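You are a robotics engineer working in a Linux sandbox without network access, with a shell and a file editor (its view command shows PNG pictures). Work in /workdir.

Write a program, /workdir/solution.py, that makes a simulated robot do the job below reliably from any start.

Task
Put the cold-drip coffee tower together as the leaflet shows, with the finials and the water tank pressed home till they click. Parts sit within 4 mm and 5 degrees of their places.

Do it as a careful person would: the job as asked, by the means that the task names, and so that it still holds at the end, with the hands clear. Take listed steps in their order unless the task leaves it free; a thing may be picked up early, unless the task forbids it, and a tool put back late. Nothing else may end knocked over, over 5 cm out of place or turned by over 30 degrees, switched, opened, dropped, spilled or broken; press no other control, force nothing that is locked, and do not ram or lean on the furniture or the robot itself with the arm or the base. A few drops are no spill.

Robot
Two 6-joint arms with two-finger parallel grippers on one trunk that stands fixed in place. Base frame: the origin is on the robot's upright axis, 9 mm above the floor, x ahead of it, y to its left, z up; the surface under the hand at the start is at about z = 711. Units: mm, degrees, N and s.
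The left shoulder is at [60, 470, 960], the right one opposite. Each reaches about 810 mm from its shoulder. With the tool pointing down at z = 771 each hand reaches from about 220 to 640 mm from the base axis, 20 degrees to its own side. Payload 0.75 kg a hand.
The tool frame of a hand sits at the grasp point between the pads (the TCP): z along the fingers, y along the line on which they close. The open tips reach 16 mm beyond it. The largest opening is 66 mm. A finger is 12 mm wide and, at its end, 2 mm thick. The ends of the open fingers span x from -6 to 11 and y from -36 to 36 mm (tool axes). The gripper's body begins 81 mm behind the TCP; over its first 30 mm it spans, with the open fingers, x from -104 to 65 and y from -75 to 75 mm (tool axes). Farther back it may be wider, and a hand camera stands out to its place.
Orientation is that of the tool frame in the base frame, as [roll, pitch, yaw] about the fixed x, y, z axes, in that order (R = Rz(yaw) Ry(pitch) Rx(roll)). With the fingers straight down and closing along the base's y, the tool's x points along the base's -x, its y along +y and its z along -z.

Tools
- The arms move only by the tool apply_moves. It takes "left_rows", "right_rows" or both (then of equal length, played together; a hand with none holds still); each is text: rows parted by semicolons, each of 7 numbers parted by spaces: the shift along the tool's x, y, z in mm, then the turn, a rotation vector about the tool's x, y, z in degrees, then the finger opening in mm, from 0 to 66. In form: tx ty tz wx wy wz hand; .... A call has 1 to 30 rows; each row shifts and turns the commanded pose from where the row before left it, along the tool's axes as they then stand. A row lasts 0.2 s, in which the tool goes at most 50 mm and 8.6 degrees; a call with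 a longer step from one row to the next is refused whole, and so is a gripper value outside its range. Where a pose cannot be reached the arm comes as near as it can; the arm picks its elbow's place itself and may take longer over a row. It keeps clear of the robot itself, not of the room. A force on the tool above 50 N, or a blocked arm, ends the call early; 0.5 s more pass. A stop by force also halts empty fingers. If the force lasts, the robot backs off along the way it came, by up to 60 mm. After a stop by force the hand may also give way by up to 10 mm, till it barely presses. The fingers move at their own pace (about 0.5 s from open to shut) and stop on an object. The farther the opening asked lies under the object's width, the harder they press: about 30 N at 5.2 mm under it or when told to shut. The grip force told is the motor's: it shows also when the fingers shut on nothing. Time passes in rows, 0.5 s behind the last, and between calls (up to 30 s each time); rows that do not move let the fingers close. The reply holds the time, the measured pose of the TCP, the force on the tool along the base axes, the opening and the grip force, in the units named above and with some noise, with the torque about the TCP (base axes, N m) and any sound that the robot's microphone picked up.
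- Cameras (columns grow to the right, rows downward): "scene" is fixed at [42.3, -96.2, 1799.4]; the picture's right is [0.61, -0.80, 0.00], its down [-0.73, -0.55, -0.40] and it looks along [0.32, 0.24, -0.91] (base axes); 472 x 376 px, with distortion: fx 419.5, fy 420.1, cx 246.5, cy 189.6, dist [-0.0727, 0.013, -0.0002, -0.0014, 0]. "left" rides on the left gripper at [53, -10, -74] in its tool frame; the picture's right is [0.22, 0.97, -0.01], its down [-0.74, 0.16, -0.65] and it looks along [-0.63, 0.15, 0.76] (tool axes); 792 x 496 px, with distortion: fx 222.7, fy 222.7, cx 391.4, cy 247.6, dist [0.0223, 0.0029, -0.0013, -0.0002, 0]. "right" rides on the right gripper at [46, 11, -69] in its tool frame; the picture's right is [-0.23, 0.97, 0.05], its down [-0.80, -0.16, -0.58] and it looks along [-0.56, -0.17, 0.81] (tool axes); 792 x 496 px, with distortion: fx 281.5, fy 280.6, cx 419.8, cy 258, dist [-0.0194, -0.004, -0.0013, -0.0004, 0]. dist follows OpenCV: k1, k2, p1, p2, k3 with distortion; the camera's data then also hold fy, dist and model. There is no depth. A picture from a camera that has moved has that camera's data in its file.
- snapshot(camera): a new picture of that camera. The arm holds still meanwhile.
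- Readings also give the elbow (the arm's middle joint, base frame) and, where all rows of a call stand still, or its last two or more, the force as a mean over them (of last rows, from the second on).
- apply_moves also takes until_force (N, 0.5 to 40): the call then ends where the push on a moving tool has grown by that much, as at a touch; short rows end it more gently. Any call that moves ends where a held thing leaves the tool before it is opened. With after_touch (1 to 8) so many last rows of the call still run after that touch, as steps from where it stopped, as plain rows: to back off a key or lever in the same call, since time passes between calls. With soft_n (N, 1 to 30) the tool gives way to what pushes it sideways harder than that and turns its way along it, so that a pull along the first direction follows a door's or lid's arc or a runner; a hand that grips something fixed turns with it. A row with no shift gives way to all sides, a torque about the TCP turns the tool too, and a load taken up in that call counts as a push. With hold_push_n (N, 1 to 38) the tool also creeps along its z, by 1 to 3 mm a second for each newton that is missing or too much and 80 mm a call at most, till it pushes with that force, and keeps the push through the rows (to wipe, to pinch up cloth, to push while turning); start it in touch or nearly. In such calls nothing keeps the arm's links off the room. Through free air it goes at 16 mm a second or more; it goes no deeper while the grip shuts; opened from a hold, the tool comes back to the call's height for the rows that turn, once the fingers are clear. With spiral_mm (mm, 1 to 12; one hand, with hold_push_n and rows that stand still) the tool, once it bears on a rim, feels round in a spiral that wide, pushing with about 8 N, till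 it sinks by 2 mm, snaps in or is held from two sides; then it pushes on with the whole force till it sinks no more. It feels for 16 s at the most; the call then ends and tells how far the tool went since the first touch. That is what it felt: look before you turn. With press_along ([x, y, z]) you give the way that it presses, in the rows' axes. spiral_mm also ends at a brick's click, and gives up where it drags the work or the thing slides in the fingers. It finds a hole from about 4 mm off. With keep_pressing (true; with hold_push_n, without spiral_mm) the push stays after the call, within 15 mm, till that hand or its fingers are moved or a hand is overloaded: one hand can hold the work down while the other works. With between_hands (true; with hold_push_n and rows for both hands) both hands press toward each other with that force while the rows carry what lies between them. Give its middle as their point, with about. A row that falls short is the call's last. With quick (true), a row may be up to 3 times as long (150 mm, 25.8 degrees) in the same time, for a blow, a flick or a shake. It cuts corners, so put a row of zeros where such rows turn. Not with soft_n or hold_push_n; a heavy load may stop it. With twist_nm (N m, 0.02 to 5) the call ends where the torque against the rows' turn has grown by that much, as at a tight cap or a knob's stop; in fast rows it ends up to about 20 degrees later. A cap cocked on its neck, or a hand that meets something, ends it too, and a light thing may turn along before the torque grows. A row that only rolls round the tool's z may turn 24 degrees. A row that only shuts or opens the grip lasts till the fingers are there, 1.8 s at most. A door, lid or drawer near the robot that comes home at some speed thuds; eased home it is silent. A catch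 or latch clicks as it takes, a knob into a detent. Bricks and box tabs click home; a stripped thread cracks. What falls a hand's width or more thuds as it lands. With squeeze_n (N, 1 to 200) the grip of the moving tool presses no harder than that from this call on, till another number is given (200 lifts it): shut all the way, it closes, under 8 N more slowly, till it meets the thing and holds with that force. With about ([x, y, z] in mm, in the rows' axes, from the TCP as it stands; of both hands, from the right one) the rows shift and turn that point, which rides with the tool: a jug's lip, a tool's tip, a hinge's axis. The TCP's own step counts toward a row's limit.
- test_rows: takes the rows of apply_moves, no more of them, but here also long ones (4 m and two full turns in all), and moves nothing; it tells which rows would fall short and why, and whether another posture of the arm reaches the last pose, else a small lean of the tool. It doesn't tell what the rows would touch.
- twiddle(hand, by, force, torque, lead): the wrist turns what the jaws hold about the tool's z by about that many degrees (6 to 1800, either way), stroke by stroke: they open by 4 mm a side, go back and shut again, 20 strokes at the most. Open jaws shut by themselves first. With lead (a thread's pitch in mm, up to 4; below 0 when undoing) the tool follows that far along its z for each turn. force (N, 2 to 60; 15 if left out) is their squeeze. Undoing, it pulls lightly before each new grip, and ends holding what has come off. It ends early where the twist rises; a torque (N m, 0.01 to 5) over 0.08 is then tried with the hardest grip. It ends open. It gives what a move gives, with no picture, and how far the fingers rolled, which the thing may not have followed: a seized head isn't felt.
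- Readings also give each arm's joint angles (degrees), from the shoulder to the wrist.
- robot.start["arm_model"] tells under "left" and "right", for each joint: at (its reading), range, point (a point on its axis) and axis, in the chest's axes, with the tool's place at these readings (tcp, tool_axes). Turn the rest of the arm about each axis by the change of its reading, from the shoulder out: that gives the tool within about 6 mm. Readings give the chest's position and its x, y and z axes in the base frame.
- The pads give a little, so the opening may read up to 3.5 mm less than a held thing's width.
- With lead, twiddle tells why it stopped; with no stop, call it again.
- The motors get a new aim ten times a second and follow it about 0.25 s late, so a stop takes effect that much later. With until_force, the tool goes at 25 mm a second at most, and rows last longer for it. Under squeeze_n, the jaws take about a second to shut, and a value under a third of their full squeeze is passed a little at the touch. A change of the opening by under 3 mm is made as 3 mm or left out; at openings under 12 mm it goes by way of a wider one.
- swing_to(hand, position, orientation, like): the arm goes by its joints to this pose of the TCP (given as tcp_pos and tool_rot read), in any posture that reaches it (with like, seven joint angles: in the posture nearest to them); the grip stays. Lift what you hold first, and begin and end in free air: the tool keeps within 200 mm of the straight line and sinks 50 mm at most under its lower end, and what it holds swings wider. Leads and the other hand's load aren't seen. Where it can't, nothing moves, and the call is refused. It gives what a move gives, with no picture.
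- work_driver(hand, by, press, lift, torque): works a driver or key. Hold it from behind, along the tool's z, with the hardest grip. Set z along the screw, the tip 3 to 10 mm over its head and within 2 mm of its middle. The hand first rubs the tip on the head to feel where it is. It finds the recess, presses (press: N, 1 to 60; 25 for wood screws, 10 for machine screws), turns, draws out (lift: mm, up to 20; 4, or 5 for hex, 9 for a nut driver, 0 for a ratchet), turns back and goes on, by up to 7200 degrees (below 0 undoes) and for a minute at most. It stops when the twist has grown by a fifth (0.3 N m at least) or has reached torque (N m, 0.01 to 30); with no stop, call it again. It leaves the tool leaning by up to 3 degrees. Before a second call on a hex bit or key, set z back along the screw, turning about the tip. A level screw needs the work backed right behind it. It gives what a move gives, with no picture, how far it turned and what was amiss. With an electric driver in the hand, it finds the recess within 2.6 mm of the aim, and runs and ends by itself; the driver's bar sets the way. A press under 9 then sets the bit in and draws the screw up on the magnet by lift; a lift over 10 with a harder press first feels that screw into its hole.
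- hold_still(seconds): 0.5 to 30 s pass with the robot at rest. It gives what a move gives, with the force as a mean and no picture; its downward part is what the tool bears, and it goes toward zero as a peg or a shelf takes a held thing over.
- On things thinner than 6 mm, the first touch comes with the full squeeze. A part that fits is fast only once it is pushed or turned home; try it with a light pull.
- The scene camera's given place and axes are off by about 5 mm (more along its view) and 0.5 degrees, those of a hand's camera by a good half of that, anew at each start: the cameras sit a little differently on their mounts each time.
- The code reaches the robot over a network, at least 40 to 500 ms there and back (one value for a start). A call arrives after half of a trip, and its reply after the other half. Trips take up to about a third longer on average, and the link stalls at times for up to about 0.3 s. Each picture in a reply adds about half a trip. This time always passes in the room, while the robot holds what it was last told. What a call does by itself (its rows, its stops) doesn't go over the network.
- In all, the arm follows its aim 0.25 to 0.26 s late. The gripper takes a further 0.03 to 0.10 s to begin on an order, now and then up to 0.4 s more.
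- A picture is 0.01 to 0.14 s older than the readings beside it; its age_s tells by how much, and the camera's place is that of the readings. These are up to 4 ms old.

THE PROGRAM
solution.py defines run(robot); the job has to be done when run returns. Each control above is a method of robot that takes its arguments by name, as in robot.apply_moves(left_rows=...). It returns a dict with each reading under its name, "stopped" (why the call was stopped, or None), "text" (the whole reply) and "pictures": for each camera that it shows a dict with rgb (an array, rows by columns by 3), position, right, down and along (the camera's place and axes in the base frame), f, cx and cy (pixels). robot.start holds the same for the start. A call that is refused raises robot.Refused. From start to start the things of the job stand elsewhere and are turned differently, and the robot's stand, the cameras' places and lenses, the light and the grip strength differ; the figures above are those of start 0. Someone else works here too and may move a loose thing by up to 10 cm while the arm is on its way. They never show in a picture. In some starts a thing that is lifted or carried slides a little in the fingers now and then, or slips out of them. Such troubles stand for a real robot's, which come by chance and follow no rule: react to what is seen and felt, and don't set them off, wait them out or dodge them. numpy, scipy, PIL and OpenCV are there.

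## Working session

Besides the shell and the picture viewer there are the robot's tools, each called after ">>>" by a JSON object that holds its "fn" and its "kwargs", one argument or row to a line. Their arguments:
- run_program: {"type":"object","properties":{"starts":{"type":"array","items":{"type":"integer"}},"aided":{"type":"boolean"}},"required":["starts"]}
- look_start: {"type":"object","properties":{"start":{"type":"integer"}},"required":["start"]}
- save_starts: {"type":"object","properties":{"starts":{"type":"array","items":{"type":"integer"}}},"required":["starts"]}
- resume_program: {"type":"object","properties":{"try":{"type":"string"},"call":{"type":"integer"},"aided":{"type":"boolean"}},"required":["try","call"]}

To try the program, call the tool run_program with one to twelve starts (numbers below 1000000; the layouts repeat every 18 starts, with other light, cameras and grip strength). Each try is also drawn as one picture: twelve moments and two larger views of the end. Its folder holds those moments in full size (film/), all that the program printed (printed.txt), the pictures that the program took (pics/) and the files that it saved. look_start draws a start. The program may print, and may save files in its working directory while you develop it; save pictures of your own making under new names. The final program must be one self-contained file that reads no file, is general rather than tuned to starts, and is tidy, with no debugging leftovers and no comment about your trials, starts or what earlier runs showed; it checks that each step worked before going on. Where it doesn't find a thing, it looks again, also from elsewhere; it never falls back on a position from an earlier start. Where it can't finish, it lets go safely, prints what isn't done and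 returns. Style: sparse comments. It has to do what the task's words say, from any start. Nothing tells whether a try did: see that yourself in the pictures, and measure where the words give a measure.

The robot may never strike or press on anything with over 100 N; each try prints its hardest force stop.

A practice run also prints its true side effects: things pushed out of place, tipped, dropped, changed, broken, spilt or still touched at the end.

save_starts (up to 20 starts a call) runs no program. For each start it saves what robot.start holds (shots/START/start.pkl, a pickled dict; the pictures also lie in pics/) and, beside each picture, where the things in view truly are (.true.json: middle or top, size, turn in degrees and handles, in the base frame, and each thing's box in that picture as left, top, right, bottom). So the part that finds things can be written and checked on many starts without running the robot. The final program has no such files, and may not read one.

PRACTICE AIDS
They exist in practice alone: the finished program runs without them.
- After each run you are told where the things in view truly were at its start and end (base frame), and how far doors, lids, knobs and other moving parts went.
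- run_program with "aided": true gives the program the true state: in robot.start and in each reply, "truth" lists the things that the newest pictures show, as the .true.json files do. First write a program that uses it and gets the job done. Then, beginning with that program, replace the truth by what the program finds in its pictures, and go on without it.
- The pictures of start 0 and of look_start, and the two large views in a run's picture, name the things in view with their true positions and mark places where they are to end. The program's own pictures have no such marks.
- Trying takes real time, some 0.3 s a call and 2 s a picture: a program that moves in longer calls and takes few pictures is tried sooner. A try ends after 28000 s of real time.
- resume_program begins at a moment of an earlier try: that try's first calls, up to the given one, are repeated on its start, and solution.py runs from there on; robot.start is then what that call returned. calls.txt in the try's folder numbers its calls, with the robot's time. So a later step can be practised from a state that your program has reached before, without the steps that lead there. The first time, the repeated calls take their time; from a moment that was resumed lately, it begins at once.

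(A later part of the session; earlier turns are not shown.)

View /workdir/v/sc0.png

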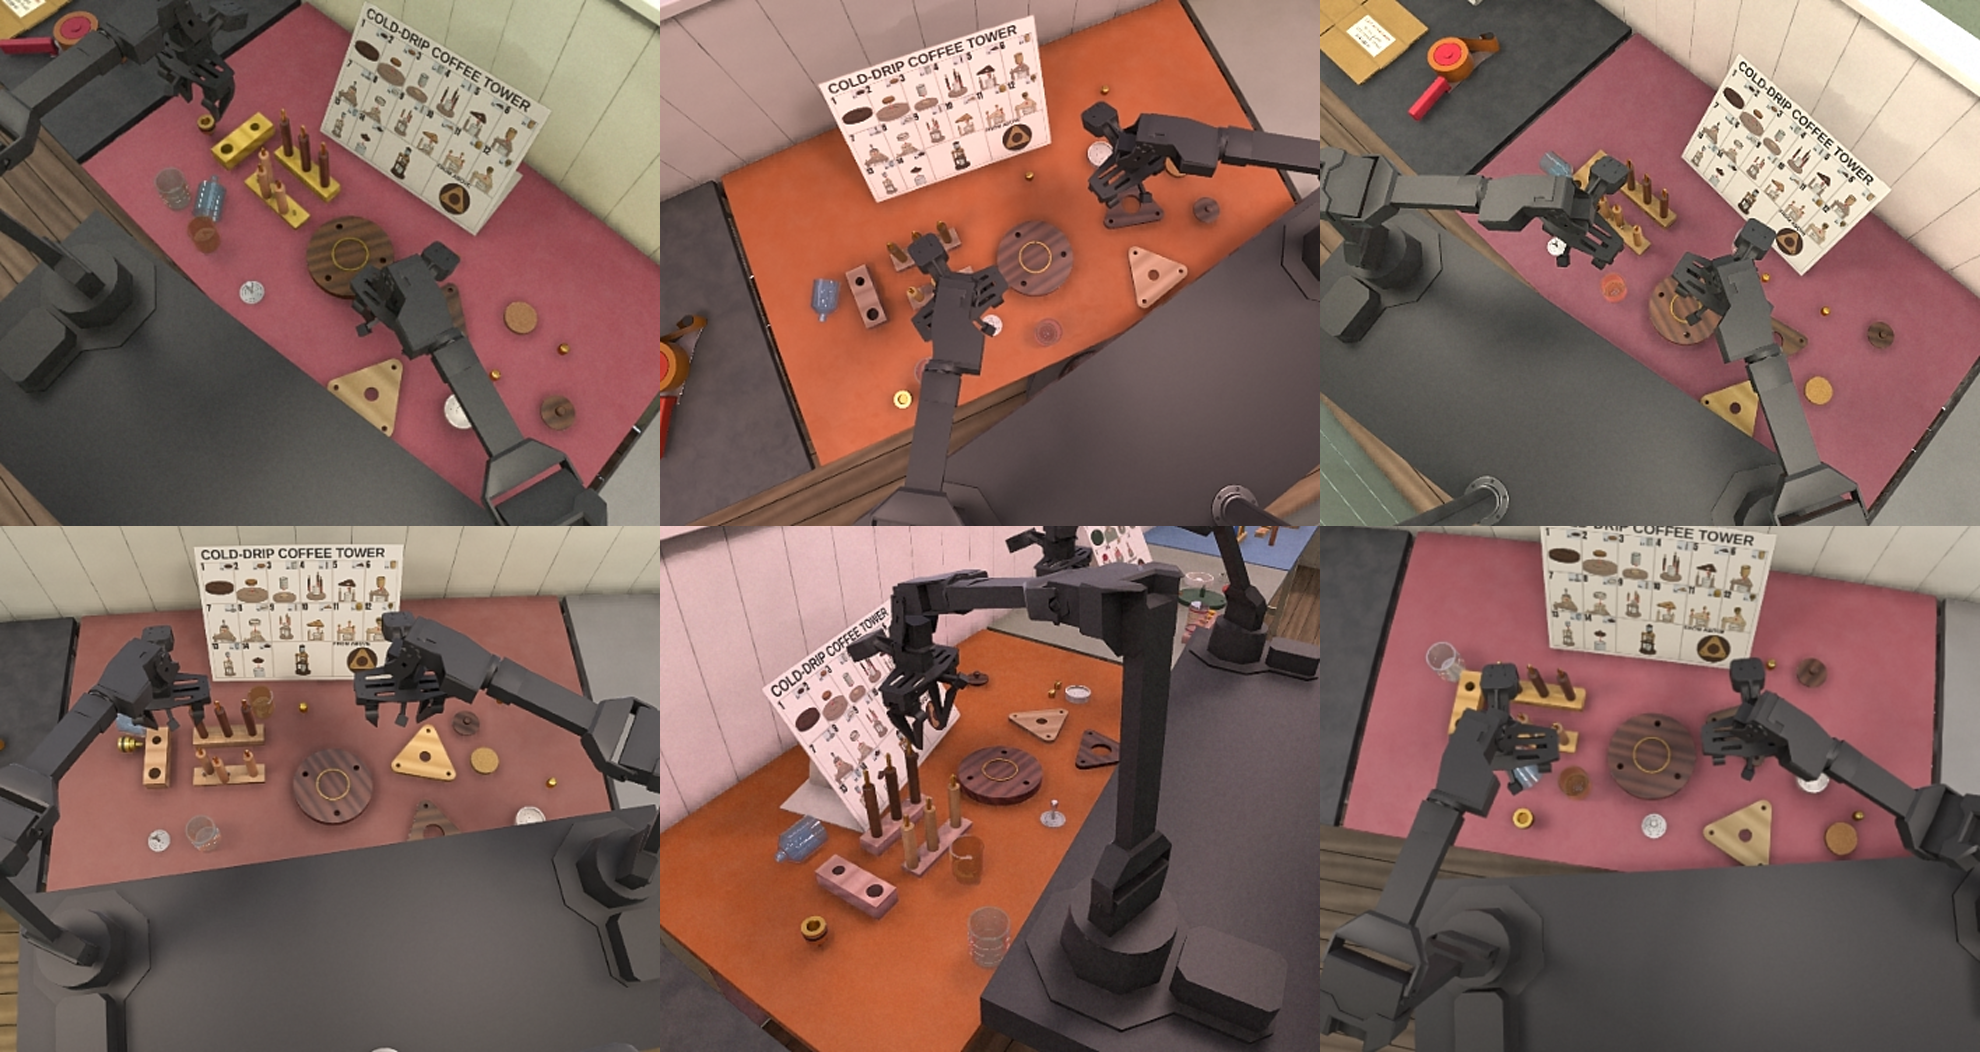

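View /workdir/v/sc6.png

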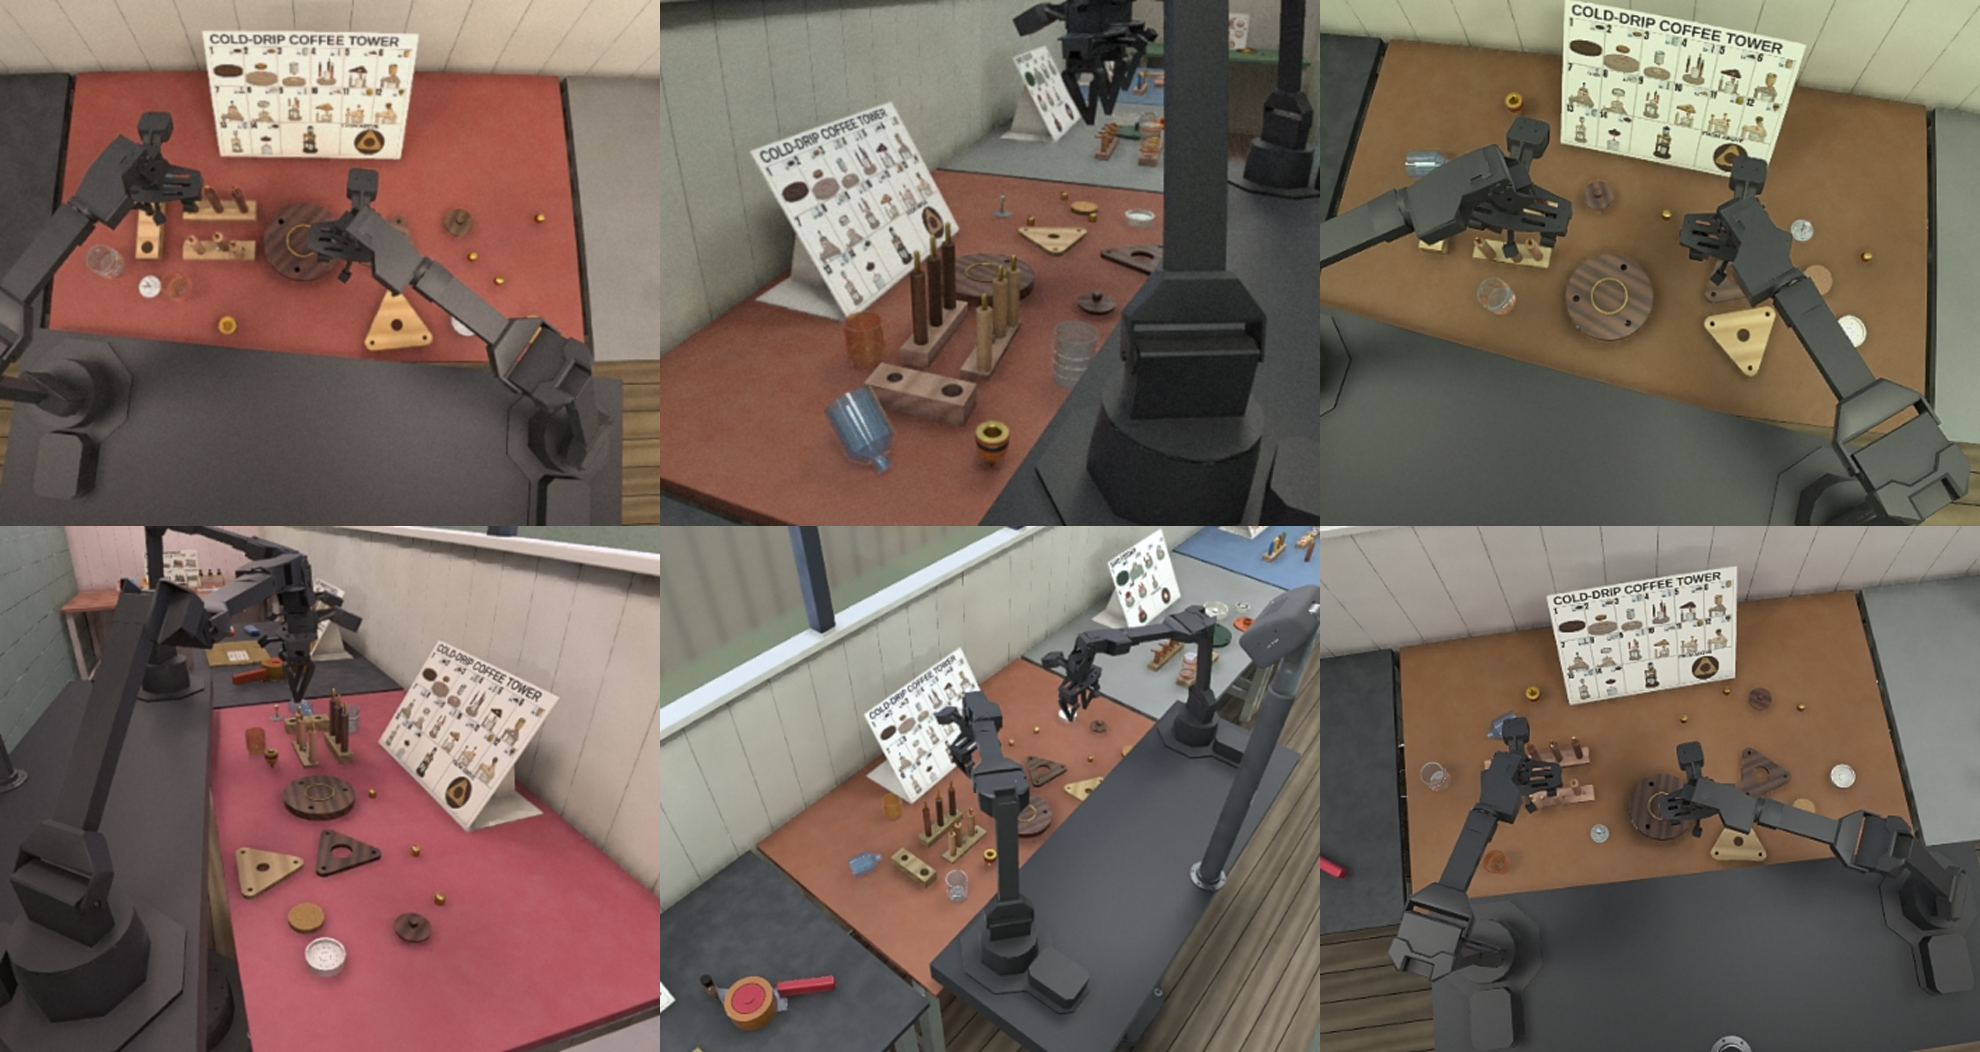

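View /workdir/v/sc12.png

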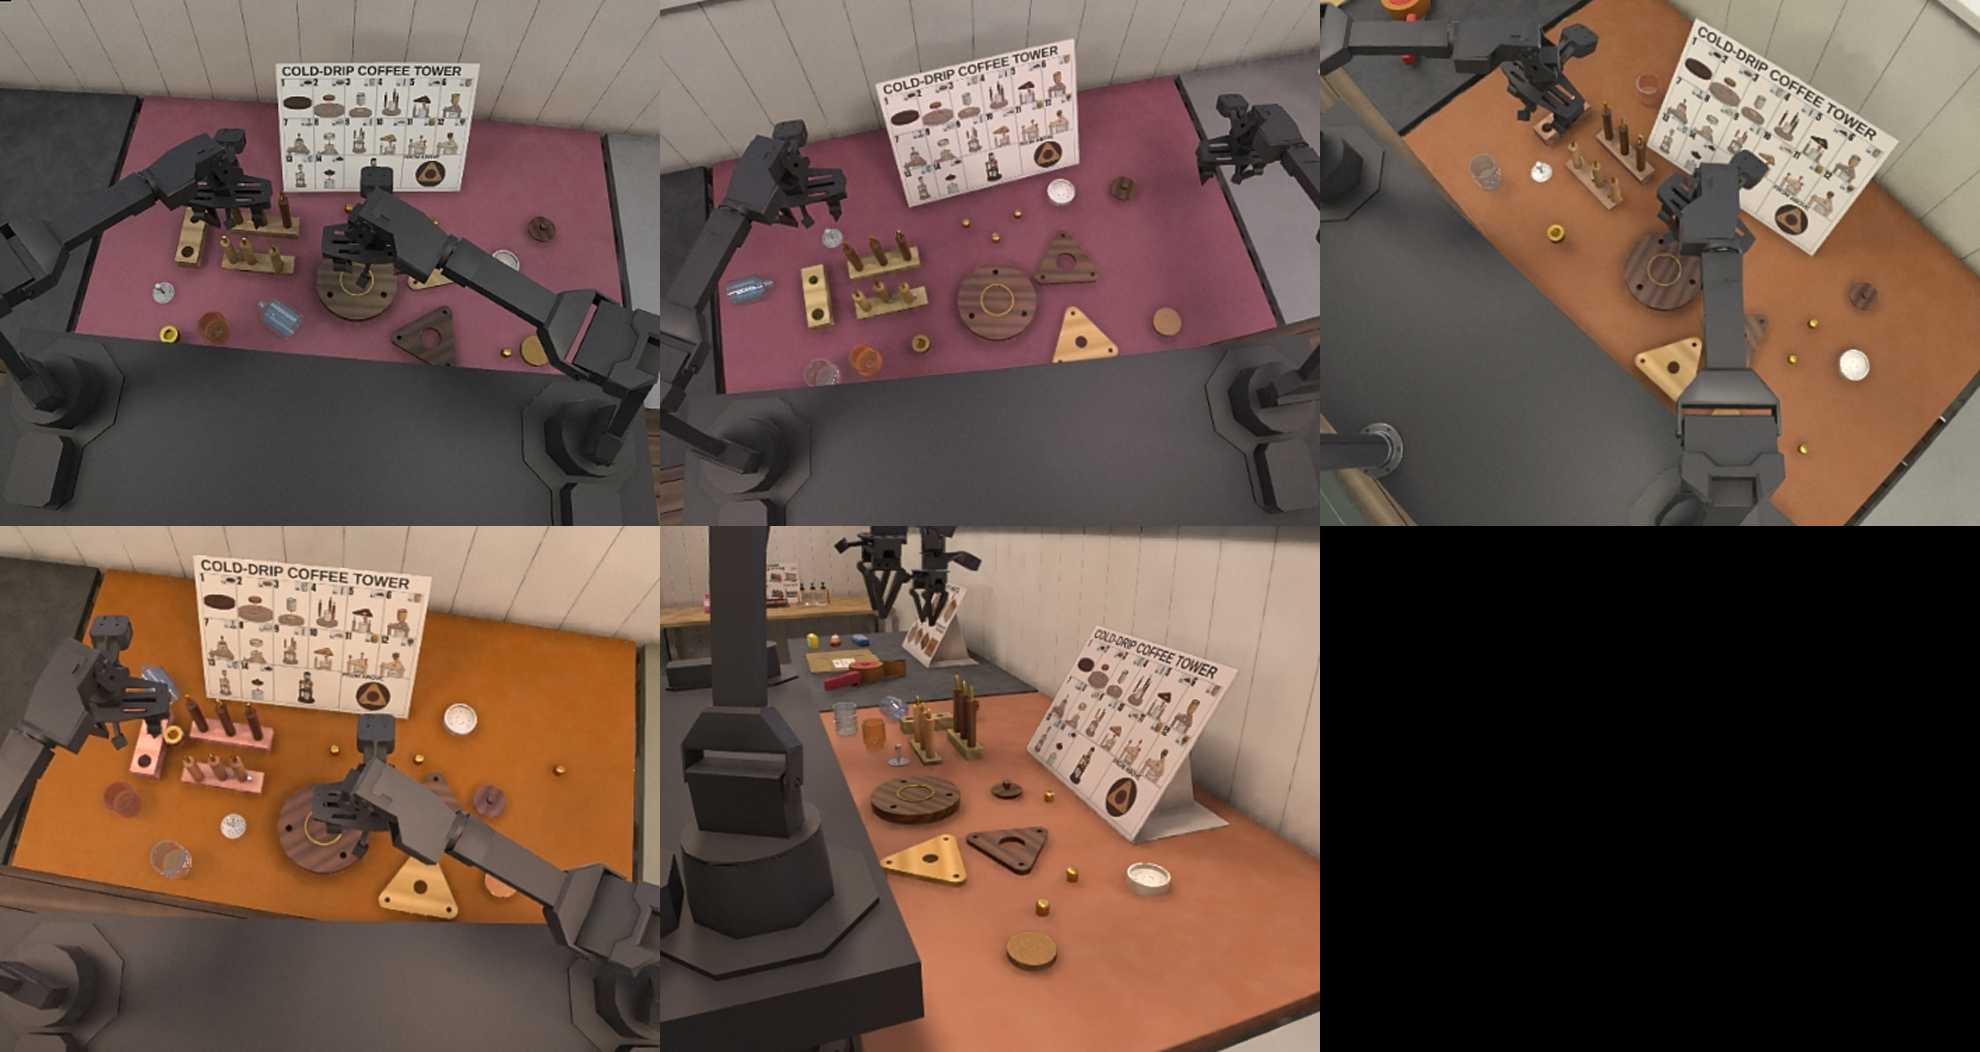

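```bash
cd /workdir; python3 -c "
import json,glob,collections,pickle
S=[0,1,2,3,4,5,6,7,8,9,10,11,13,14,15,16,17]
by=collections.defaultdict(list)
for s in S:
    seen={}
    for c in ['scene','left','right']:
        for t in json.load(open(f'shots/{s}/pics/000_{c}.true.json'))['things']:
            seen[(t['name'],tuple(t['centre']))]=t
    for t in seen.values(): by[t['name']].append((s,t))
for n,l in by.items():
    print(n,len(l))
    for s,t in (l if 'post' not in n else l[:12]): print('  ',s,*[int(x) for x in t['centre']],'|',*[int(x) for x in t['size']],'|',int(t['yaw']),t['tilt'],{k:v for k,v in t.items() if k not in ('name','centre','size','yaw','tilt','box','foot_top_z')} or '',end=';')
    print()
"
```

```text
tower base 17
   0 432 189 724 | 176 176 27 | -33 0 ;   1 411 17 732 | 165 165 25 | -88 0 ;   2 342 -107 736 | 166 166 25 | -114 0 ;   3 347 1 723 | 167 167 26 | -151 0 ;   4 401 112 741 | 167 167 25 | 79 0 ;   5 409 161 731 | 177 177 27 | -103 0 ;   6 426 65 732 | 176 176 27 | -36 0 ;   7 476 20 728 | 172 172 26 | 170 0 ;   8 337 -19 726 | 164 164 25 | -101 0 ;   9 403 14 723 | 155 155 24 | -87 0 ;   10 322 41 737 | 159 159 24 | -108 0 ;   11 350 73 735 | 157 157 24 | 169 0 ;   13 366 -53 739 | 175 175 27 | -85 0 ;   14 338 -3 727 | 170 170 26 | -94 0 ;   15 378 -124 723 | 158 158 24 | -162 0 ;   16 362 40 731 | 177 177 27 | 124 0 ;   17 309 -83 723 | 156 156 24 | 126 0 ;
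cork coaster 17
   0 533 -153 717 | 64 64 13 | 105 0 ;   1 404 -382 725 | 60 60 12 | -139 0 ;   2 350 -455 729 | 61 61 12 | -115 0 ;   3 360 -335 716 | 61 61 12 | 19 0 ;   4 210 -237 734 | 61 61 12 | -117 0 ;   5 225 -208 724 | 65 65 13 | -156 0 ;   6 274 -459 725 | 64 64 13 | -52 0 ;   7 454 -423 721 | 63 63 13 | -170 0 ;   8 468 -399 720 | 60 60 12 | -109 0 ;   9 321 -321 717 | 57 57 11 | -84 0 ;   10 214 -389 731 | 58 58 12 | -49 0 ;   11 306 -261 729 | 57 57 11 | 98 0 ;   13 245 -441 733 | 64 64 13 | -88 0 ;   14 255 -364 720 | 62 62 12 | -103 0 ;   15 240 -401 717 | 58 58 12 | 40 0 ;   16 265 -298 724 | 65 65 13 | -158 0 ;   17 331 -503 717 | 57 57 11 | 82 0 ;
coffee beaker 17
   0 321 566 750 | 60 60 77 | -93 0 ;   1 334 333 755 | 56 56 72 | -111 0 ;   2 542 -144 760 | 57 57 73 | -135 0 ;   3 273 275 747 | 57 57 73 | -26 0 ;   4 229 483 765 | 57 57 73 | -19 0 ;   5 624 578 757 | 60 60 78 | -126 0 ;   6 337 491 757 | 60 60 77 | 20 0 ;   7 237 214 753 | 59 59 75 | -78 0 ;   8 281 181 750 | 56 56 72 | -166 0 ;   9 553 361 746 | 53 53 68 | -157 0 ;   10 300 367 760 | 54 54 70 | 161 0 ;   11 476 599 758 | 54 54 69 | 92 0 ;   13 554 247 765 | 60 60 77 | 129 0 ;   14 209 366 751 | 58 58 75 | -159 0 ;   15 281 287 746 | 54 54 69 | -21 0 ;   16 288 322 757 | 61 61 78 | 25 0 ;   17 254 343 745 | 53 53 69 | -154 0 ;
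long tower post 51
   0 543 441 802 | 21 21 164 | -97 0 ;   0 536 385 802 | 21 21 164 | -97 0 ;   0 529 330 802 | 21 21 164 | -97 0 ;   1 570 254 804 | 20 20 154 | -101 0 ;   1 561 203 804 | 20 20 154 | -101 0 ;   1 551 152 804 | 20 20 154 | -101 0 ;   2 519 162 809 | 20 20 155 | -99 0 ;   2 511 110 809 | 20 20 155 | -99 0 ;   2 503 58 809 | 20 20 155 | -99 0 ;   3 502 263 797 | 20 20 156 | -95 0 ;   3 497 210 797 | 20 20 156 | -95 0 ;   3 493 157 797 | 20 20 156 | -95 0 ;
short tower post 51
   0 433 365 781 | 21 21 118 | -102 0 ;   0 440 417 781 | 21 21 118 | -80 0 ;   0 472 438 781 | 21 21 118 | -99 0 ;   1 456 185 784 | 20 20 110 | -82 0 ;   1 472 220 784 | 20 20 110 | -101 0 ;   1 482 271 784 | 20 20 110 | -101 0 ;   2 414 72 789 | 20 20 112 | -99 0 ;   2 430 137 789 | 20 20 112 | -93 0 ;   2 430 176 789 | 20 20 112 | -99 0 ;   3 403 165 777 | 20 20 112 | -95 0 ;   3 398 228 777 | 20 20 112 | -105 0 ;   3 422 258 777 | 20 20 112 | -98 0 ;
filter shelf 17
   0 428 -44 716 | 147 132 11 | 164 0 ;   1 403 -240 724 | 138 123 10 | -115 0 ;   2 375 -315 728 | 139 125 10 | 93 0 ;   3 228 -188 715 | 140 126 10 | -87 0 ;   4 257 -53 733 | 140 125 10 | -18 0 ;   5 446 -38 723 | 148 133 11 | 104 0 ;   6 444 -138 724 | 147 132 11 | -99 0 ;   7 255 -230 720 | 144 129 10 | 162 0 ;   8 456 -239 719 | 137 123 10 | -65 0 ;   9 425 -176 716 | 130 116 9 | -105 0 ;   10 403 -156 730 | 133 119 10 | -104 0 ;   11 418 -168 728 | 132 118 10 | -71 0 ;   13 241 -226 731 | 147 132 11 | 123 0 ;   14 430 -167 719 | 142 127 10 | -93 0 ;   15 387 -319 716 | 132 118 10 | -106 0 ;   16 415 -178 723 | 149 133 11 | -92 0 ;   17 419 -275 716 | 131 117 10 | -71 0 ;
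valve shelf 17
   0 253 -10 716 | 147 132 11 | -93 0 ;   1 249 -175 724 | 138 123 10 | -87 0 ;   2 232 -321 728 | 139 125 10 | -98 0 ;   3 403 -213 715 | 140 126 10 | -109 0 ;   4 399 -98 733 | 140 125 10 | 37 0 ;   5 254 -26 723 | 148 133 11 | -128 0 ;   6 276 -152 724 | 147 132 11 | -80 0 ;   7 441 -208 720 | 144 129 10 | 27 0 ;   8 315 -287 719 | 137 123 10 | 114 0 ;   9 279 -191 716 | 130 116 9 | -86 0 ;   10 242 -152 730 | 133 119 10 | -64 0 ;   11 264 -99 728 | 132 118 10 | -98 0 ;   13 413 -216 731 | 147 132 11 | 46 0 ;   14 248 -169 719 | 142 127 10 | -83 0 ;   15 263 -264 716 | 132 118 10 | -90 0 ;   16 268 -146 723 | 149 133 11 | -98 0 ;   17 263 -274 716 | 131 117 10 | 80 0 ;
grounds cup 17
   0 283 443 746 | 58 58 71 | 50 0 ;   1 264 90 752 | 54 54 66 | 18 0 ;   2 286 51 757 | 55 55 67 | 33 0 ;   3 556 129 744 | 55 55 67 | 151 0 ;   4 331 364 762 | 55 55 67 | 139 0 ;   5 355 314 753 | 58 58 71 | 61 0 ;   6 296 325 754 | 58 58 71 | -18 0 ;   7 507 317 750 | 57 57 69 | 155 0 ;   8 389 411 747 | 54 54 66 | -74 0 ;   9 284 265 743 | 51 51 62 | -98 0 ;   10 626 268 757 | 52 52 64 | 106 0 ;   11 257 466 755 | 52 52 63 | 42 0 ;   13 228 231 761 | 58 58 71 | -85 0 ;   14 232 278 748 | 56 56 68 | 166 0 ;   15 656 171 743 | 52 52 64 | 68 0 ;   16 403 429 753 | 58 58 71 | 44 0 ;   17 297 218 742 | 51 51 63 | 113 0 ;
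steel sieve 17
   0 256 300 734 | 48 48 47 | 68 0 ;   1 345 177 741 | 45 45 44 | 21 0 ;   2 301 231 745 | 45 45 44 | 113 0 ;   3 284 377 732 | 46 46 44 | -37 0 ;   4 261 175 750 | 46 46 44 | -15 0 ;   5 269 164 741 | 48 48 47 | -135 0 ;   6 296 398 742 | 48 48 47 | 176 0 ;   7 611 -309 738 | 47 47 46 | -94 0 ;   8 563 -354 735 | 45 45 43 | -24 0 ;   9 360 485 732 | 42 42 41 | -178 0 ;   10 537 -58 746 | 43 43 42 | 126 0 ;   11 306 227 744 | 43 43 42 | 29 0 ;   13 309 369 749 | 48 48 47 | -22 0 ;   14 529 355 736 | 46 46 45 | 125 0 ;   15 367 217 732 | 43 43 42 | -118 0 ;   16 365 218 741 | 48 48 47 | -62 0 ;   17 326 116 732 | 43 43 41 | -80 0 ;
drip spreader 17
   0 311 -159 720 | 64 64 18 | 86 0 ;   1 523 -246 728 | 60 60 17 | 78 0 ;   2 212 -490 732 | 61 61 17 | -4 0 ;   3 209 -396 719 | 61 61 17 | 21 0 ;   4 381 -267 737 | 61 61 17 | -115 0 ;   5 351 -161 727 | 65 65 18 | -83 0 ;   6 281 -307 727 | 64 64 18 | -119 0 ;   7 321 -415 724 | 63 63 18 | 94 0 ;   8 383 -477 722 | 60 60 17 | 51 0 ;   9 336 -402 720 | 57 57 16 | -4 0 ;   10 476 -420 733 | 58 58 16 | 19 0 ;   11 377 -370 732 | 57 57 16 | -37 0 ;   13 436 -380 735 | 64 64 18 | -172 0 ;   14 588 -181 723 | 62 62 18 | 172 0 ;   15 483 -520 719 | 58 58 16 | -48 0 ;   16 594 -233 727 | 65 65 18 | 52 0 ;   17 541 -434 719 | 57 57 16 | 127 0 ;
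drip valve 17
   0 484 625 737 | 36 36 51 | 171 0 ;   1 320 410 743 | 34 34 48 | -168 0 ;   2 441 218 748 | 34 34 49 | -79 0 ;   3 508 425 727 | 35 35 49 | 172 90 ;   4 456 588 753 | 35 35 49 | 56 0 ;   5 291 416 744 | 37 37 52 | 121 0 ;   6 223 205 744 | 36 36 52 | -6 0 ;   7 255 412 740 | 36 36 50 | -137 0 ;   8 674 271 738 | 34 34 48 | 79 0 ;   9 316 181 734 | 32 32 45 | -174 0 ;   10 294 236 748 | 33 33 47 | 131 0 ;   11 659 354 746 | 33 33 46 | 6 0 ;   13 205 321 752 | 36 36 51 | -28 0 ;   14 255 164 739 | 35 35 50 | -55 0 ;   15 284 81 734 | 33 33 46 | 41 0 ;   16 537 341 744 | 37 37 52 | 74 0 ;   17 572 339 734 | 32 32 46 | -77 0 ;
tank lid 17
   0 417 -304 726 | 64 64 30 | -33 0 ;   1 282 -368 733 | 60 60 28 | 81 0 ;   2 538 -516 738 | 61 61 28 | 111 0 ;   3 455 -316 725 | 61 61 29 | 56 0 ;   4 638 -222 742 | 61 61 28 | -147 0 ;   5 575 -184 733 | 65 65 30 | -42 0 ;   6 504 -283 733 | 64 64 30 | -24 0 ;   7 275 6 730 | 63 63 29 | 18 0 ;   8 531 55 728 | 60 60 28 | -146 0 ;   9 477 -373 725 | 57 57 26 | -135 0 ;   10 362 -438 738 | 58 58 27 | 124 0 ;   11 597 -202 737 | 57 57 27 | 60 0 ;   13 535 -474 741 | 64 64 30 | 24 0 ;   14 585 -331 728 | 62 62 29 | 156 0 ;   15 609 -454 725 | 58 58 27 | -176 0 ;   16 422 -283 733 | 65 65 30 | -35 0 ;   17 474 -101 724 | 57 57 27 | 16 0 ;
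```

```bash
cd /workdir; python3 -c "
import pickle,numpy as np
from scipy.spatial.transform import Rotation as Ro
np.set_printoptions(precision=2,suppress=True,linewidth=200)
S=[0,1,2,3,4,5,6,7,8,9,10,11,13,14,15,16,17]
for h in ['left','right']:
  for s in S:
    d=pickle.load(open(f'shots/{s}/start.pkl','rb'))
    R=Ro.from_euler('xyz',d[h+'_tool_rot'],degrees=True).as_matrix();p=np.array(d[h+'_tcp_pos']);c=d['pictures'][h]
    print(s,h,p.round(),d[h+'_tool_rot'],(R.T@(c['position']-p)).round(),R.T@c['along'],R.T@c['right'],c['f'])
for s in S:
    d=pickle.load(open(f'shots/{s}/start.pkl','rb'));c=d['pictures']['scene'];print(s,c['position'],c['along'],c['f'],d['arm_model']['left']['point'][1],d['chest position'])
"
```

```text
0 left [ 387.  460. 1043.] [-179.9, -0.7, 180.0] [ 53. -10. -74.] [-0.63  0.15  0.76] [ 0.22  0.97 -0.01] 222.7
1 left [366. 203. 973.] [179.5, -0.5, 179.9] [ 49. -19. -70.] [-0.61  0.09  0.79] [0.17 0.98 0.02] 269.0
2 left [ 280.   76. 1068.] [179.4, -0.3, 180.0] [ 50. -14. -74.] [-0.65  0.11  0.75] [0.18 0.98 0.02] 211.8
3 left [419. 274. 959.] [179.6, -0.8, 180.0] [ 51. -12. -73.] [-0.55  0.17  0.82] [ 0.21  0.98 -0.06] 262.7
4 left [413. 324. 968.] [179.7, -0.6, -180.0] [ 48. -17. -71.] [-0.63  0.16  0.76] [0.28 0.96 0.03] 265.7
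5 left [ 344.  368. 1011.] [179.7, -0.5, 180.0] [ 50. -13. -71.] [-0.53  0.2   0.83] [0.35 0.94 0.  ] 255.1
6 left [ 401.  288. 1013.] [179.7, -0.7, 180.0] [ 51. -10. -71.] [-0.55  0.19  0.82] [0.36 0.93 0.02] 216.2
7 left [ 283.   68. 1050.] [179.3, -0.3, -180.0] [ 47. -17. -70.] [-0.59  0.18  0.79] [0.31 0.95 0.01] 206.0
8 left [ 342.   93. 1030.] [179.3, -0.5, 180.0] [ 49.  -9. -70.] [-0.62  0.19  0.76] [ 0.19  0.98 -0.08] 242.9
9 left [393. 299. 965.] [179.7, -0.4, 179.8] [ 52.  -9. -70.] [-0.6   0.11  0.79] [ 0.17  0.98 -0.01] 280.8
10 left [ 373.  188. 1012.] [179.5, -0.5, -180.0] [ 50.  -8. -70.] [-0.5   0.17  0.85] [ 0.3   0.95 -0.01] 240.6
11 left [362. 347. 972.] [179.8, -0.6, 179.9] [ 53. -12. -70.] [-0.53  0.17  0.83] [0.32 0.95 0.01] 248.1
13 left [380. 174. 968.] [179.5, -0.6, -180.0] [ 55. -14. -74.] [-0.56  0.17  0.81] [0.34 0.94 0.04] 230.2
14 left [ 437.  308. 1018.] [179.6, -0.6, 180.0] [ 54. -19. -74.] [-0.6   0.21  0.77] [ 0.22  0.97 -0.09] 235.2
15 left [387. 157. 976.] [179.4, -0.6, 179.9] [ 56. -16. -73.] [-0.52  0.1   0.85] [0.29 0.95 0.06] 223.1
16 left [ 420.  318. 1063.] [179.7, -0.6, 179.9] [ 53. -10. -72.] [-0.65  0.15  0.75] [0.23 0.97 0.  ] 329.5
17 left [437. 244. 985.] [179.6, -0.5, 179.9] [ 53.  -8. -70.] [-0.58  0.22  0.78] [ 0.24  0.97 -0.1 ] 240.8
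0 right [288.  16. 928.] [-179.2, -0.3, -179.9] [ 46.  12. -70.] [-0.56 -0.17  0.81] [-0.23  0.97  0.05] 281.5
1 right [ 393. -142.  960.] [-179.3, -0.4, -179.9] [ 51.   7. -72.] [-0.6  -0.12  0.79] [-0.31  0.95 -0.09] 224.0
2 right [ 310. -171. 1067.] [-179.6, -0.5, -179.9] [ 47.  13. -69.] [-0.57 -0.1   0.81] [-0.28  0.96 -0.08] 226.1
3 right [ 338. -104. 1025.] [-179.3, -0.5, -180.0] [ 51.   7. -70.] [-0.63 -0.16  0.76] [-0.31  0.95 -0.06] 227.7
4 right [ 351.  -45. 1029.] [-179.3, -0.5, -179.9] [ 46.   9. -69.] [-0.57 -0.21  0.79] [-0.24  0.97  0.08] 302.9
5 right [353.  14. 954.] [-179.2, -0.5, -179.9] [ 52.  15. -71.] [-0.57 -0.13  0.81] [-0.24  0.97 -0.02] 245.6
6 right [351. -40. 988.] [-179.2, -0.5, -179.9] [ 52.  18. -69.] [-0.63 -0.19  0.76] [-0.28  0.96 -0.  ] 282.6
7 right [ 320. -152. 1053.] [-179.5, -0.4, 180.0] [ 54.  13. -72.] [-0.54 -0.2   0.82] [-0.36  0.93 -0.  ] 262.7
8 right [ 396. -206.  964.] [-179.6, -0.6, -180.0] [ 50.  14. -74.] [-0.52 -0.08  0.85] [-0.17  0.99 -0.01] 226.0
9 right [353. -30. 988.] [-179.2, -0.6, -179.9] [ 55.  15. -74.] [-0.63 -0.15  0.76] [-0.31  0.95 -0.08] 352.8
10 right [ 272. -102. 1065.] [-179.4, -0.4, -180.0] [ 50.  15. -73.] [-0.6  -0.15  0.79] [-0.3   0.95 -0.05] 202.9
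11 right [289.  13. 938.] [-179.1, -0.4, -179.9] [ 55.  18. -73.] [-0.62 -0.1   0.77] [-0.17  0.99 -0.01] 326.9
13 right [ 281.  -72. 1030.] [-179.3, -0.5, -179.9] [ 48.   8. -73.] [-0.62 -0.16  0.77] [-0.24  0.97  0.  ] 227.9
14 right [ 498. -469.  908.] [-180.0, -0.9, -180.0] [ 52.  14. -71.] [-0.54 -0.09  0.83] [-0.23  0.97 -0.05] 227.3
15 right [ 383. -167.  979.] [-179.5, -0.5, -179.9] [ 46.  19. -73.] [-0.62 -0.23  0.75] [-0.23  0.97  0.11] 255.8
16 right [ 288.  -33. 1053.] [-179.3, -0.4, -179.9] [ 47.  11. -71.] [-0.61 -0.19  0.77] [-0.33  0.95 -0.03] 238.3
17 right [ 274.  -96. 1056.] [-179.5, -0.4, 180.0] [ 48.  18. -75.] [-0.64 -0.18  0.75] [-0.33  0.94 -0.05] 268.9
0 [  42.3  -96.2 1799.4] [ 0.32  0.24 -0.91] 419.5 [60.0, 470.0, 0.0] [-0.0, -0.0, 960.0]
1 [ 256.6  191.5 1835.5] [ 0.15 -0.11 -0.98] 366.0 [60.0, 470.0, 0.0] [0.0, 0.0, 959.9]
2 [ 117.9 -178.8 1855.6] [ 0.23  0.15 -0.96] 355.9 [60.0, 470.0, 0.0] [0.0, -0.1, 960.1]
3 [ -79.    75.4 1824.6] [ 0.36 -0.05 -0.93] 395.9 [60.0, 470.0, 0.0] [0.2, -0.1, 960.1]
4 [   0.5  887.5 1415.2] [ 0.37 -0.68 -0.63] 401.1 [60.0, 470.0, 0.0] [-0.0, -0.2, 959.9]
5 [ 146.2  169.  1856.2] [ 0.19 -0.01 -0.98] 407.8 [60.0, 470.0, 0.0] [0.1, 0.0, 960.1]
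6 [ 141.4   11.1 1889.5] [ 0.2   0.02 -0.98] 381.5 [60.0, 470.0, 0.0] [0.1, -0.1, 960.0]
7 [  24.9  875.3 1212.4] [ 0.44 -0.79 -0.43] 439.7 [60.0, 470.0, 0.0] [0.1, 0.1, 959.9]
8 [ 132.2 -121.5 1819. ] [ 0.25  0.06 -0.97] 423.0 [60.0, 470.0, 0.0] [-0.0, 0.1, 960.0]
9 [ 256.1 -830.5 1273.4] [ 0.15  0.84 -0.53] 339.2 [60.0, 470.0, 0.0] [-0.0, -0.0, 960.0]
10 [-356.  1076.6 2098.1] [ 0.43 -0.55 -0.71] 454.3 [60.0, 470.0, 0.0] [0.1, -0.0, 960.0]
11 [  37.1  157.9 2209. ] [ 0.24 -0.03 -0.97] 454.3 [60.0, 470.0, 0.0] [-0.2, 0.1, 960.0]
13 [ -31.5  -30.7 1792. ] [ 0.38  0.03 -0.92] 365.2 [60.0, 470.0, 0.0] [-0.1, -0.2, 960.1]
14 [  19.9   60.1 1848. ] [ 0.34 -0.03 -0.94] 383.5 [60.0, 470.0, 0.0] [-0.0, 0.0, 959.9]
15 [ 122.2 -303.1 1801.8] [ 0.22  0.2  -0.95] 404.0 [60.0, 470.0, 0.0] [0.0, -0.1, 960.0]
16 [  87.8   16.4 1851.2] [ 0.28  0.   -0.96] 427.3 [60.0, 470.0, 0.0] [-0.1, 0.0, 960.1]
17 [  89.4 -944.6 1153.1] [ 0.32  0.85 -0.41] 403.9 [60.0, 470.0, 0.0] [-0.1, 0.0, 960.0]
```

>>> {"fn": "look_start", "kwargs": {
  "start": 14
}}

```text
time_s: 0.0
left_tcp_pos: [436.8, 307.9, 1017.5]
left_tool_rot: [179.6, -0.6, 180.0]
left_force: [-0.3, 0.5, -0.4]
left_torque: [-0.03, 0.01, 0.0]
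left_grip_width: 66.1
left_grip_force: 0.1
left_joint angles: [23.3, 10.6, 0.0, 84.5, -0.1, 85.6, 23.3]
left_elbow: [164.2, 425.0, 1244.0]
right_tcp_pos: [498.4, -469.1, 908.1]
right_tool_rot: [-180.0, -0.9, -180.0]
right_force: [-1.0, 0.0, -0.1]
right_torque: [0.0, 0.0, -0.02]
right_grip_width: 66.1
right_grip_force: 0.0
right_joint angles: [0.1, 20.9, 0.0, 90.8, 0.0, 69.2, 0.1]
right_elbow: [223.0, -469.9, 1219.0]
chest position: [-0.0, 0.0, 959.9]
chest axes: [[1.0, 0.0, 0.0], [0.0, 1.0, 0.0], [0.0, 0.0, 1.0]]
pictures: runs/002_start14/pics/000_scene.png, runs/002_start14/pics/000_right.png, runs/002_start14/pics/000_left.png
```

```bash
mkdir -p /workdir/dev; cd /workdir; cat > dev/x_base.py <<'E'
import numpy as np, pickle, cv2, time, os
from scipy.spatial.transform import Rotation as Ro
np.set_printoptions(precision=2,suppress=True,linewidth=200)
def pose(r,h):
    T=np.eye(4);T[:3,:3]=Ro.from_euler('xyz',r[h+'_tool_rot'],degrees=True).as_matrix();T[:3,3]=r[h+'_tcp_pos'];return T
def mk(R,p):
    T=np.eye(4);T[:3,:3]=R;T[:3,3]=p;return T
def campose(c):
    R=np.array([c['right'],c['down'],c['along']]).T
    u,_,v=np.linalg.svd(R);return mk(u@v,c['position'])
def down(yaw=0,tilt=0,roll=0):
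    return Ro.from_euler('ZYZ',[yaw,180-tilt,roll],degrees=True).as_matrix()
class X:
    def __init__(s,robot):
        s.r=robot;s.last=robot.start;s.cmd={h:pose(s.last,h) for h in('left','right')};s.g={'left':66,'right':66};s.log=[];s.keep('start',robot.start)
        s.mount={h:np.linalg.inv(s.cmd[h])@campose(robot.start['pictures'][h]) for h in s.cmd if h in robot.start['pictures']}
    def keep(s,tag,r):
        s.last=r;s.log.append((tag,r,{h:T.copy() for h,T in s.cmd.items()}));return r
    def save(s):
        pickle.dump(s.log,open('log.pkl','wb'))
    def go(s,h,T,g=None,step=40,ang=8,**k):
        if g is not None: s.g[h]=g
        A=s.cmd[h];rv=Ro.from_matrix(A[:3,:3].T@T[:3,:3]).as_rotvec()
        n=int(max(1,np.ceil(np.linalg.norm(T[:3,3]-A[:3,3])/step),np.ceil(np.degrees(np.linalg.norm(rv))/ang)))
        rows=[];P=A
        for i in range(1,n+1):
            Q=mk(A[:3,:3]@Ro.from_rotvec(rv*i/n).as_matrix(),A[:3,3]+(T[:3,3]-A[:3,3])*i/n);D=np.linalg.inv(P)@Q;P=Q
            rows.append(' '.join('%.3f'%x for x in [*D[:3,3],*Ro.from_matrix(D[:3,:3]).as_rotvec(degrees=True),s.g[h]]))
        s.cmd[h]=T.copy()
        for i in range(0,n,30):
            r=s.keep('go',s.r.apply_moves(**{h+'_rows':';'.join(rows[i:i+30])},**k))
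        M=pose(r,h)
        print('go',h,T[:3,3],'err',M[:3,3]-T[:3,3],Ro.from_matrix(M[:3,:3]@T[:3,:3].T).as_rotvec(degrees=True),'F',r[h+'_force'],r['stopped'],list(r['pictures']),r['time_s'])
        return r
    def snap(s,c,tag='snap'):
        return s.keep(tag,s.r.snapshot(camera=c))
    def lookat(s,h,eye,at,up=(0,0,1)):
        z=np.array(at,float)-eye;z/=np.linalg.norm(z);x=np.cross(up,z);x/=np.linalg.norm(x)
        s.go(h,mk(np.array([x,np.cross(z,x),z]).T,eye)@np.linalg.inv(s.mount[h]))
E
python3 - <<'E'
import pickle,numpy as np,cv2
d=pickle.load(open('/workdir/shots/14/start.pkl','rb'));c=d['pictures']['scene']
K=np.array([[c['f'],0,c['cx']],[0,c['fy'],c['cy']],[0,0,1]])
for u,v,z in [(177,148,714),(299,118,714),(155,60,900),(296,28,900),(155,60,950)]:
    x,y=cv2.undistortPoints(np.array([[[u,v]]],float),K,c['dist'])[0,0];r=x*c['right']+y*c['down']+c['along'];print(c['position']+r*(z-c['position'][2])/r[2])
E
```

```text
[595.40232648 176.09554153 714.        ]
[ 667.89759825 -242.62023613  714.        ]
[807.82445776 209.45349555 900.        ]
[ 890.69529442 -240.67474351  900.        ]
[766.26726062 201.57620148 950.        ]
```

```bash
cd /workdir; cat dev/x_base.py > solution.py; cat >> solution.py <<'E'
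def run(robot):
    x=X(robot)
    print(os.getcwd(), [m for m in dir(robot) if not m.startswith('_')])
    t=time.process_time();a=np.random.rand(1000,1000).astype('f4');
    for i in range(5): a@a
    print('gflops',10/(time.process_time()-t))
    try:
        x.go('left',mk(down(0),[300,550,1050]))
        x.go('right',mk(down(30),[400,-300,1050]))
        x.snap('scene')
        c=np.array([715,-20,830.]);n=np.array([-.8,-.14,.57]);u=np.array([.17,-.98,0]);w=np.cross(n,u)
        for a,b,d in [(0,90,220),(130,130,150),(0,130,150),(-130,130,150),(-130,40,150),(0,40,150),(130,40,150),(0,-30,150),(-130,-30,150)]:
            p=c+a*u+b*w
            x.lookat('right',p+n*d,p)
            r=x.snap('right')
        print(r['text']); print(r.get('truth'))
    finally:
        x.save()
E
```

```text
(no output)
```

>>> {"fn": "run_program", "kwargs": {
  "starts": [14],
  "aided": true
}}

```text
start 14: the program ran to its end; ended at 18 s after 21 calls; force stops 0; side effects: none; picture: runs/003_start14/film.png
truly, at the start (base frame, mm): tower base middle [338.0, -3.0, 727.0], turned -94.0 degrees; cork coaster middle [255.0, -364.0, 720.0], turned -103.0 degrees; coffee beaker middle [209.0, 366.0, 751.0], turned -159.0 degrees; long tower post middle [442.0, 290.0, 801.0], turned -83.0 degrees; short tower post middle [361.0, 186.0, 781.0], turned -80.0 degrees; long tower post middle [449.0, 237.0, 801.0], turned -83.0 degrees; short tower post middle [368.0, 236.0, 781.0], turned -87.0 degrees; long tower post middle [456.0, 183.0, 801.0], turned -83.0 degrees; short tower post middle [353.0, 279.0, 781.0], turned -83.0 degrees; filter shelf middle [430.0, -167.0, 719.0], turned -93.0 degrees; valve shelf middle [248.0, -169.0, 719.0], turned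 -83.0 degrees; grounds cup middle [232.0, 278.0, 748.0], turned 166.0 degrees; steel sieve middle [529.0, 355.0, 736.0], turned 125.0 degrees; drip spreader middle [588.0, -181.0, 723.0], turned 172.0 degrees; drip valve middle [255.0, 164.0, 739.0], turned -55.0 degrees; tank lid middle [585.0, -331.0, 728.0], turned 156.0 degrees
truly, at the end (base frame, mm): tower base middle [338.0, -3.0, 727.0], turned -94.0 degrees; cork coaster middle [255.0, -364.0, 720.0], turned -103.0 degrees; coffee beaker middle [209.0, 366.0, 751.0], turned -159.0 degrees; long tower post middle [442.0, 290.0, 801.0], turned -83.0 degrees; short tower post middle [361.0, 186.0, 781.0], turned -80.0 degrees; long tower post middle [449.0, 237.0, 801.0], turned -83.0 degrees; short tower post middle [368.0, 236.0, 781.0], turned -87.0 degrees; long tower post middle [456.0, 183.0, 801.0], turned -83.0 degrees; short tower post middle [353.0, 279.0, 781.0], turned -83.0 degrees; filter shelf middle [430.0, -167.0, 719.0], turned -93.0 degrees; valve shelf middle [248.0, -169.0, 719.0], turned -83.0 degrees; grounds cup middle [232.0, 278.0, 748.0], turned 166.0 degrees; steel sieve middle [529.0, 355.0, 736.0], turned 125.0 degrees; drip spreader middle [588.0, -181.0, 723.0], turned 172.0 degrees; drip valve middle [255.0, 164.0, 739.0], turned -55.0 degrees; tank lid middle [585.0, -331.0, 728.0], turned 156.0 degrees
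162.72 -273.12   33.8 ] [-1.63  9.8   3.13] F [5.0, 2.2, 0.5] None [] 16.4
go right [631.82  91.12 844.9 ] err [-172.22 -275.82   45.5 ] [-1.41  8.36  3.25] F [-4.2, -3.0, -0.5] None [] 18.1
taken
[{'name': 'tower base', 'centre': [338.0, -3.0, 727.0], 'size': [170.0, 170.0, 26.0], 'yaw': -94.0, 'tilt': 0, 'foot_top_z': [714.0, 740.0]}, {'name': 'cork coaster', 'centre': [255.0, -364.0, 720.0], 'size': [62.0, 62.0, 12.0], 'yaw': -103.0, 'tilt': 0, 'foot_top_z': [714.0, 726.0]}, {'name': 'coffee beaker', 'centre': [209.0, 366.0, 751.0], 'size': [58.0, 58.0, 75.0], 'yaw': -159.0, 'tilt': 0, 'foot_top_z': [714.0, 788.0]}, {'name': 'long tower post', 'centre': [442.0, 290.0, 801.0], 'size': [21.0, 21.0, 158.0], 'yaw': -83.0, 'tilt': 0, 'foot_top_z': [722.0, 881.0]}, {'name': 'short tower post', 'centre': [361.0, 186.0, 781.0], 'size': [21.0, 21.0, 114.0], 'yaw': -80.0, 'tilt': 0, 'foot_top_z': [724.0, 838.0]}, {'name': 'long tower post', 'centre': [449.0, 237.0, 801.0], 'size': [21.0, 21.0, 158.0], 'yaw': -83.0, 'tilt': 0, 'foot_top_z': [722.0, 881.0]}, {'name': 'short tower post', 'centre': [368.0, 236.0, 781.0], 'size': [21.0, 21.0, 114.0], 'yaw': -87.0, 'tilt': 0, 'foot_top_z': [724.0, 838.0]}, {'name': 'long tower post', 'centre': [456.0, 183.0, 801.0], 'size': [21.0, 21.0, 158.0], 'yaw': -83.0, 'tilt': 0, 'foot_top_z': [722.0, 881.0]}, {'name': 'short tower post', 'centre': [353.0, 279.0, 781.0], 'size': [21.0, 21.0, 114.0], 'yaw': -83.0, 'tilt': 0, 'foot_top_z': [724.0, 838.0]}, {'name': 'filter shelf', 'centre': [430.0, -167.0, 719.0], 'size': [142.0, 127.0, 10.0], 'yaw': -93.0, 'tilt': 0, 'foot_top_z': [714.0, 724.0]}, {'name': 'valve shelf', 'centre': [248.0, -169.0, 719.0], 'size': [142.0, 127.0, 10.0], 'yaw': -83.0, 'tilt': 0, 'foot_top_z': [714.0, 724.0]}, {'name':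 'grounds cup', 'centre': [232.0, 278.0, 748.0], 'size': [56.0, 56.0, 68.0], 'yaw': 166.0, 'tilt': 0, 'foot_top_z': [714.0, 782.0]}, {'name': 'steel sieve', 'centre': [529.0, 355.0, 736.0], 'size': [46.0, 46.0, 45.0], 'yaw': 125.0, 'tilt': 0, 'foot_top_z': [714.0, 759.0]}, {'name': 'drip spreader', 'centre': [588.0, -181.0, 723.0], 'size': [62.0, 62.0, 18.0], 'yaw': 172.0, 'tilt': 0, 'foot_top_z': [714.0, 731.0]}, {'name': 'drip valve', 'centre': [255.0, 164.0, 739.0], 'size': [35.0, 35.0, 50.0], 'yaw': -55.0, 'tilt': 0, 'foot_top_z': [714.0, 764.0]}, {'name': 'tank lid', 'centre': [585.0, -331.0, 728.0], 'size': [62.0, 62.0, 29.0], 'yaw': 156.0, 'tilt': 0, 'foot_top_z': [714.0, 743.0]}]
```

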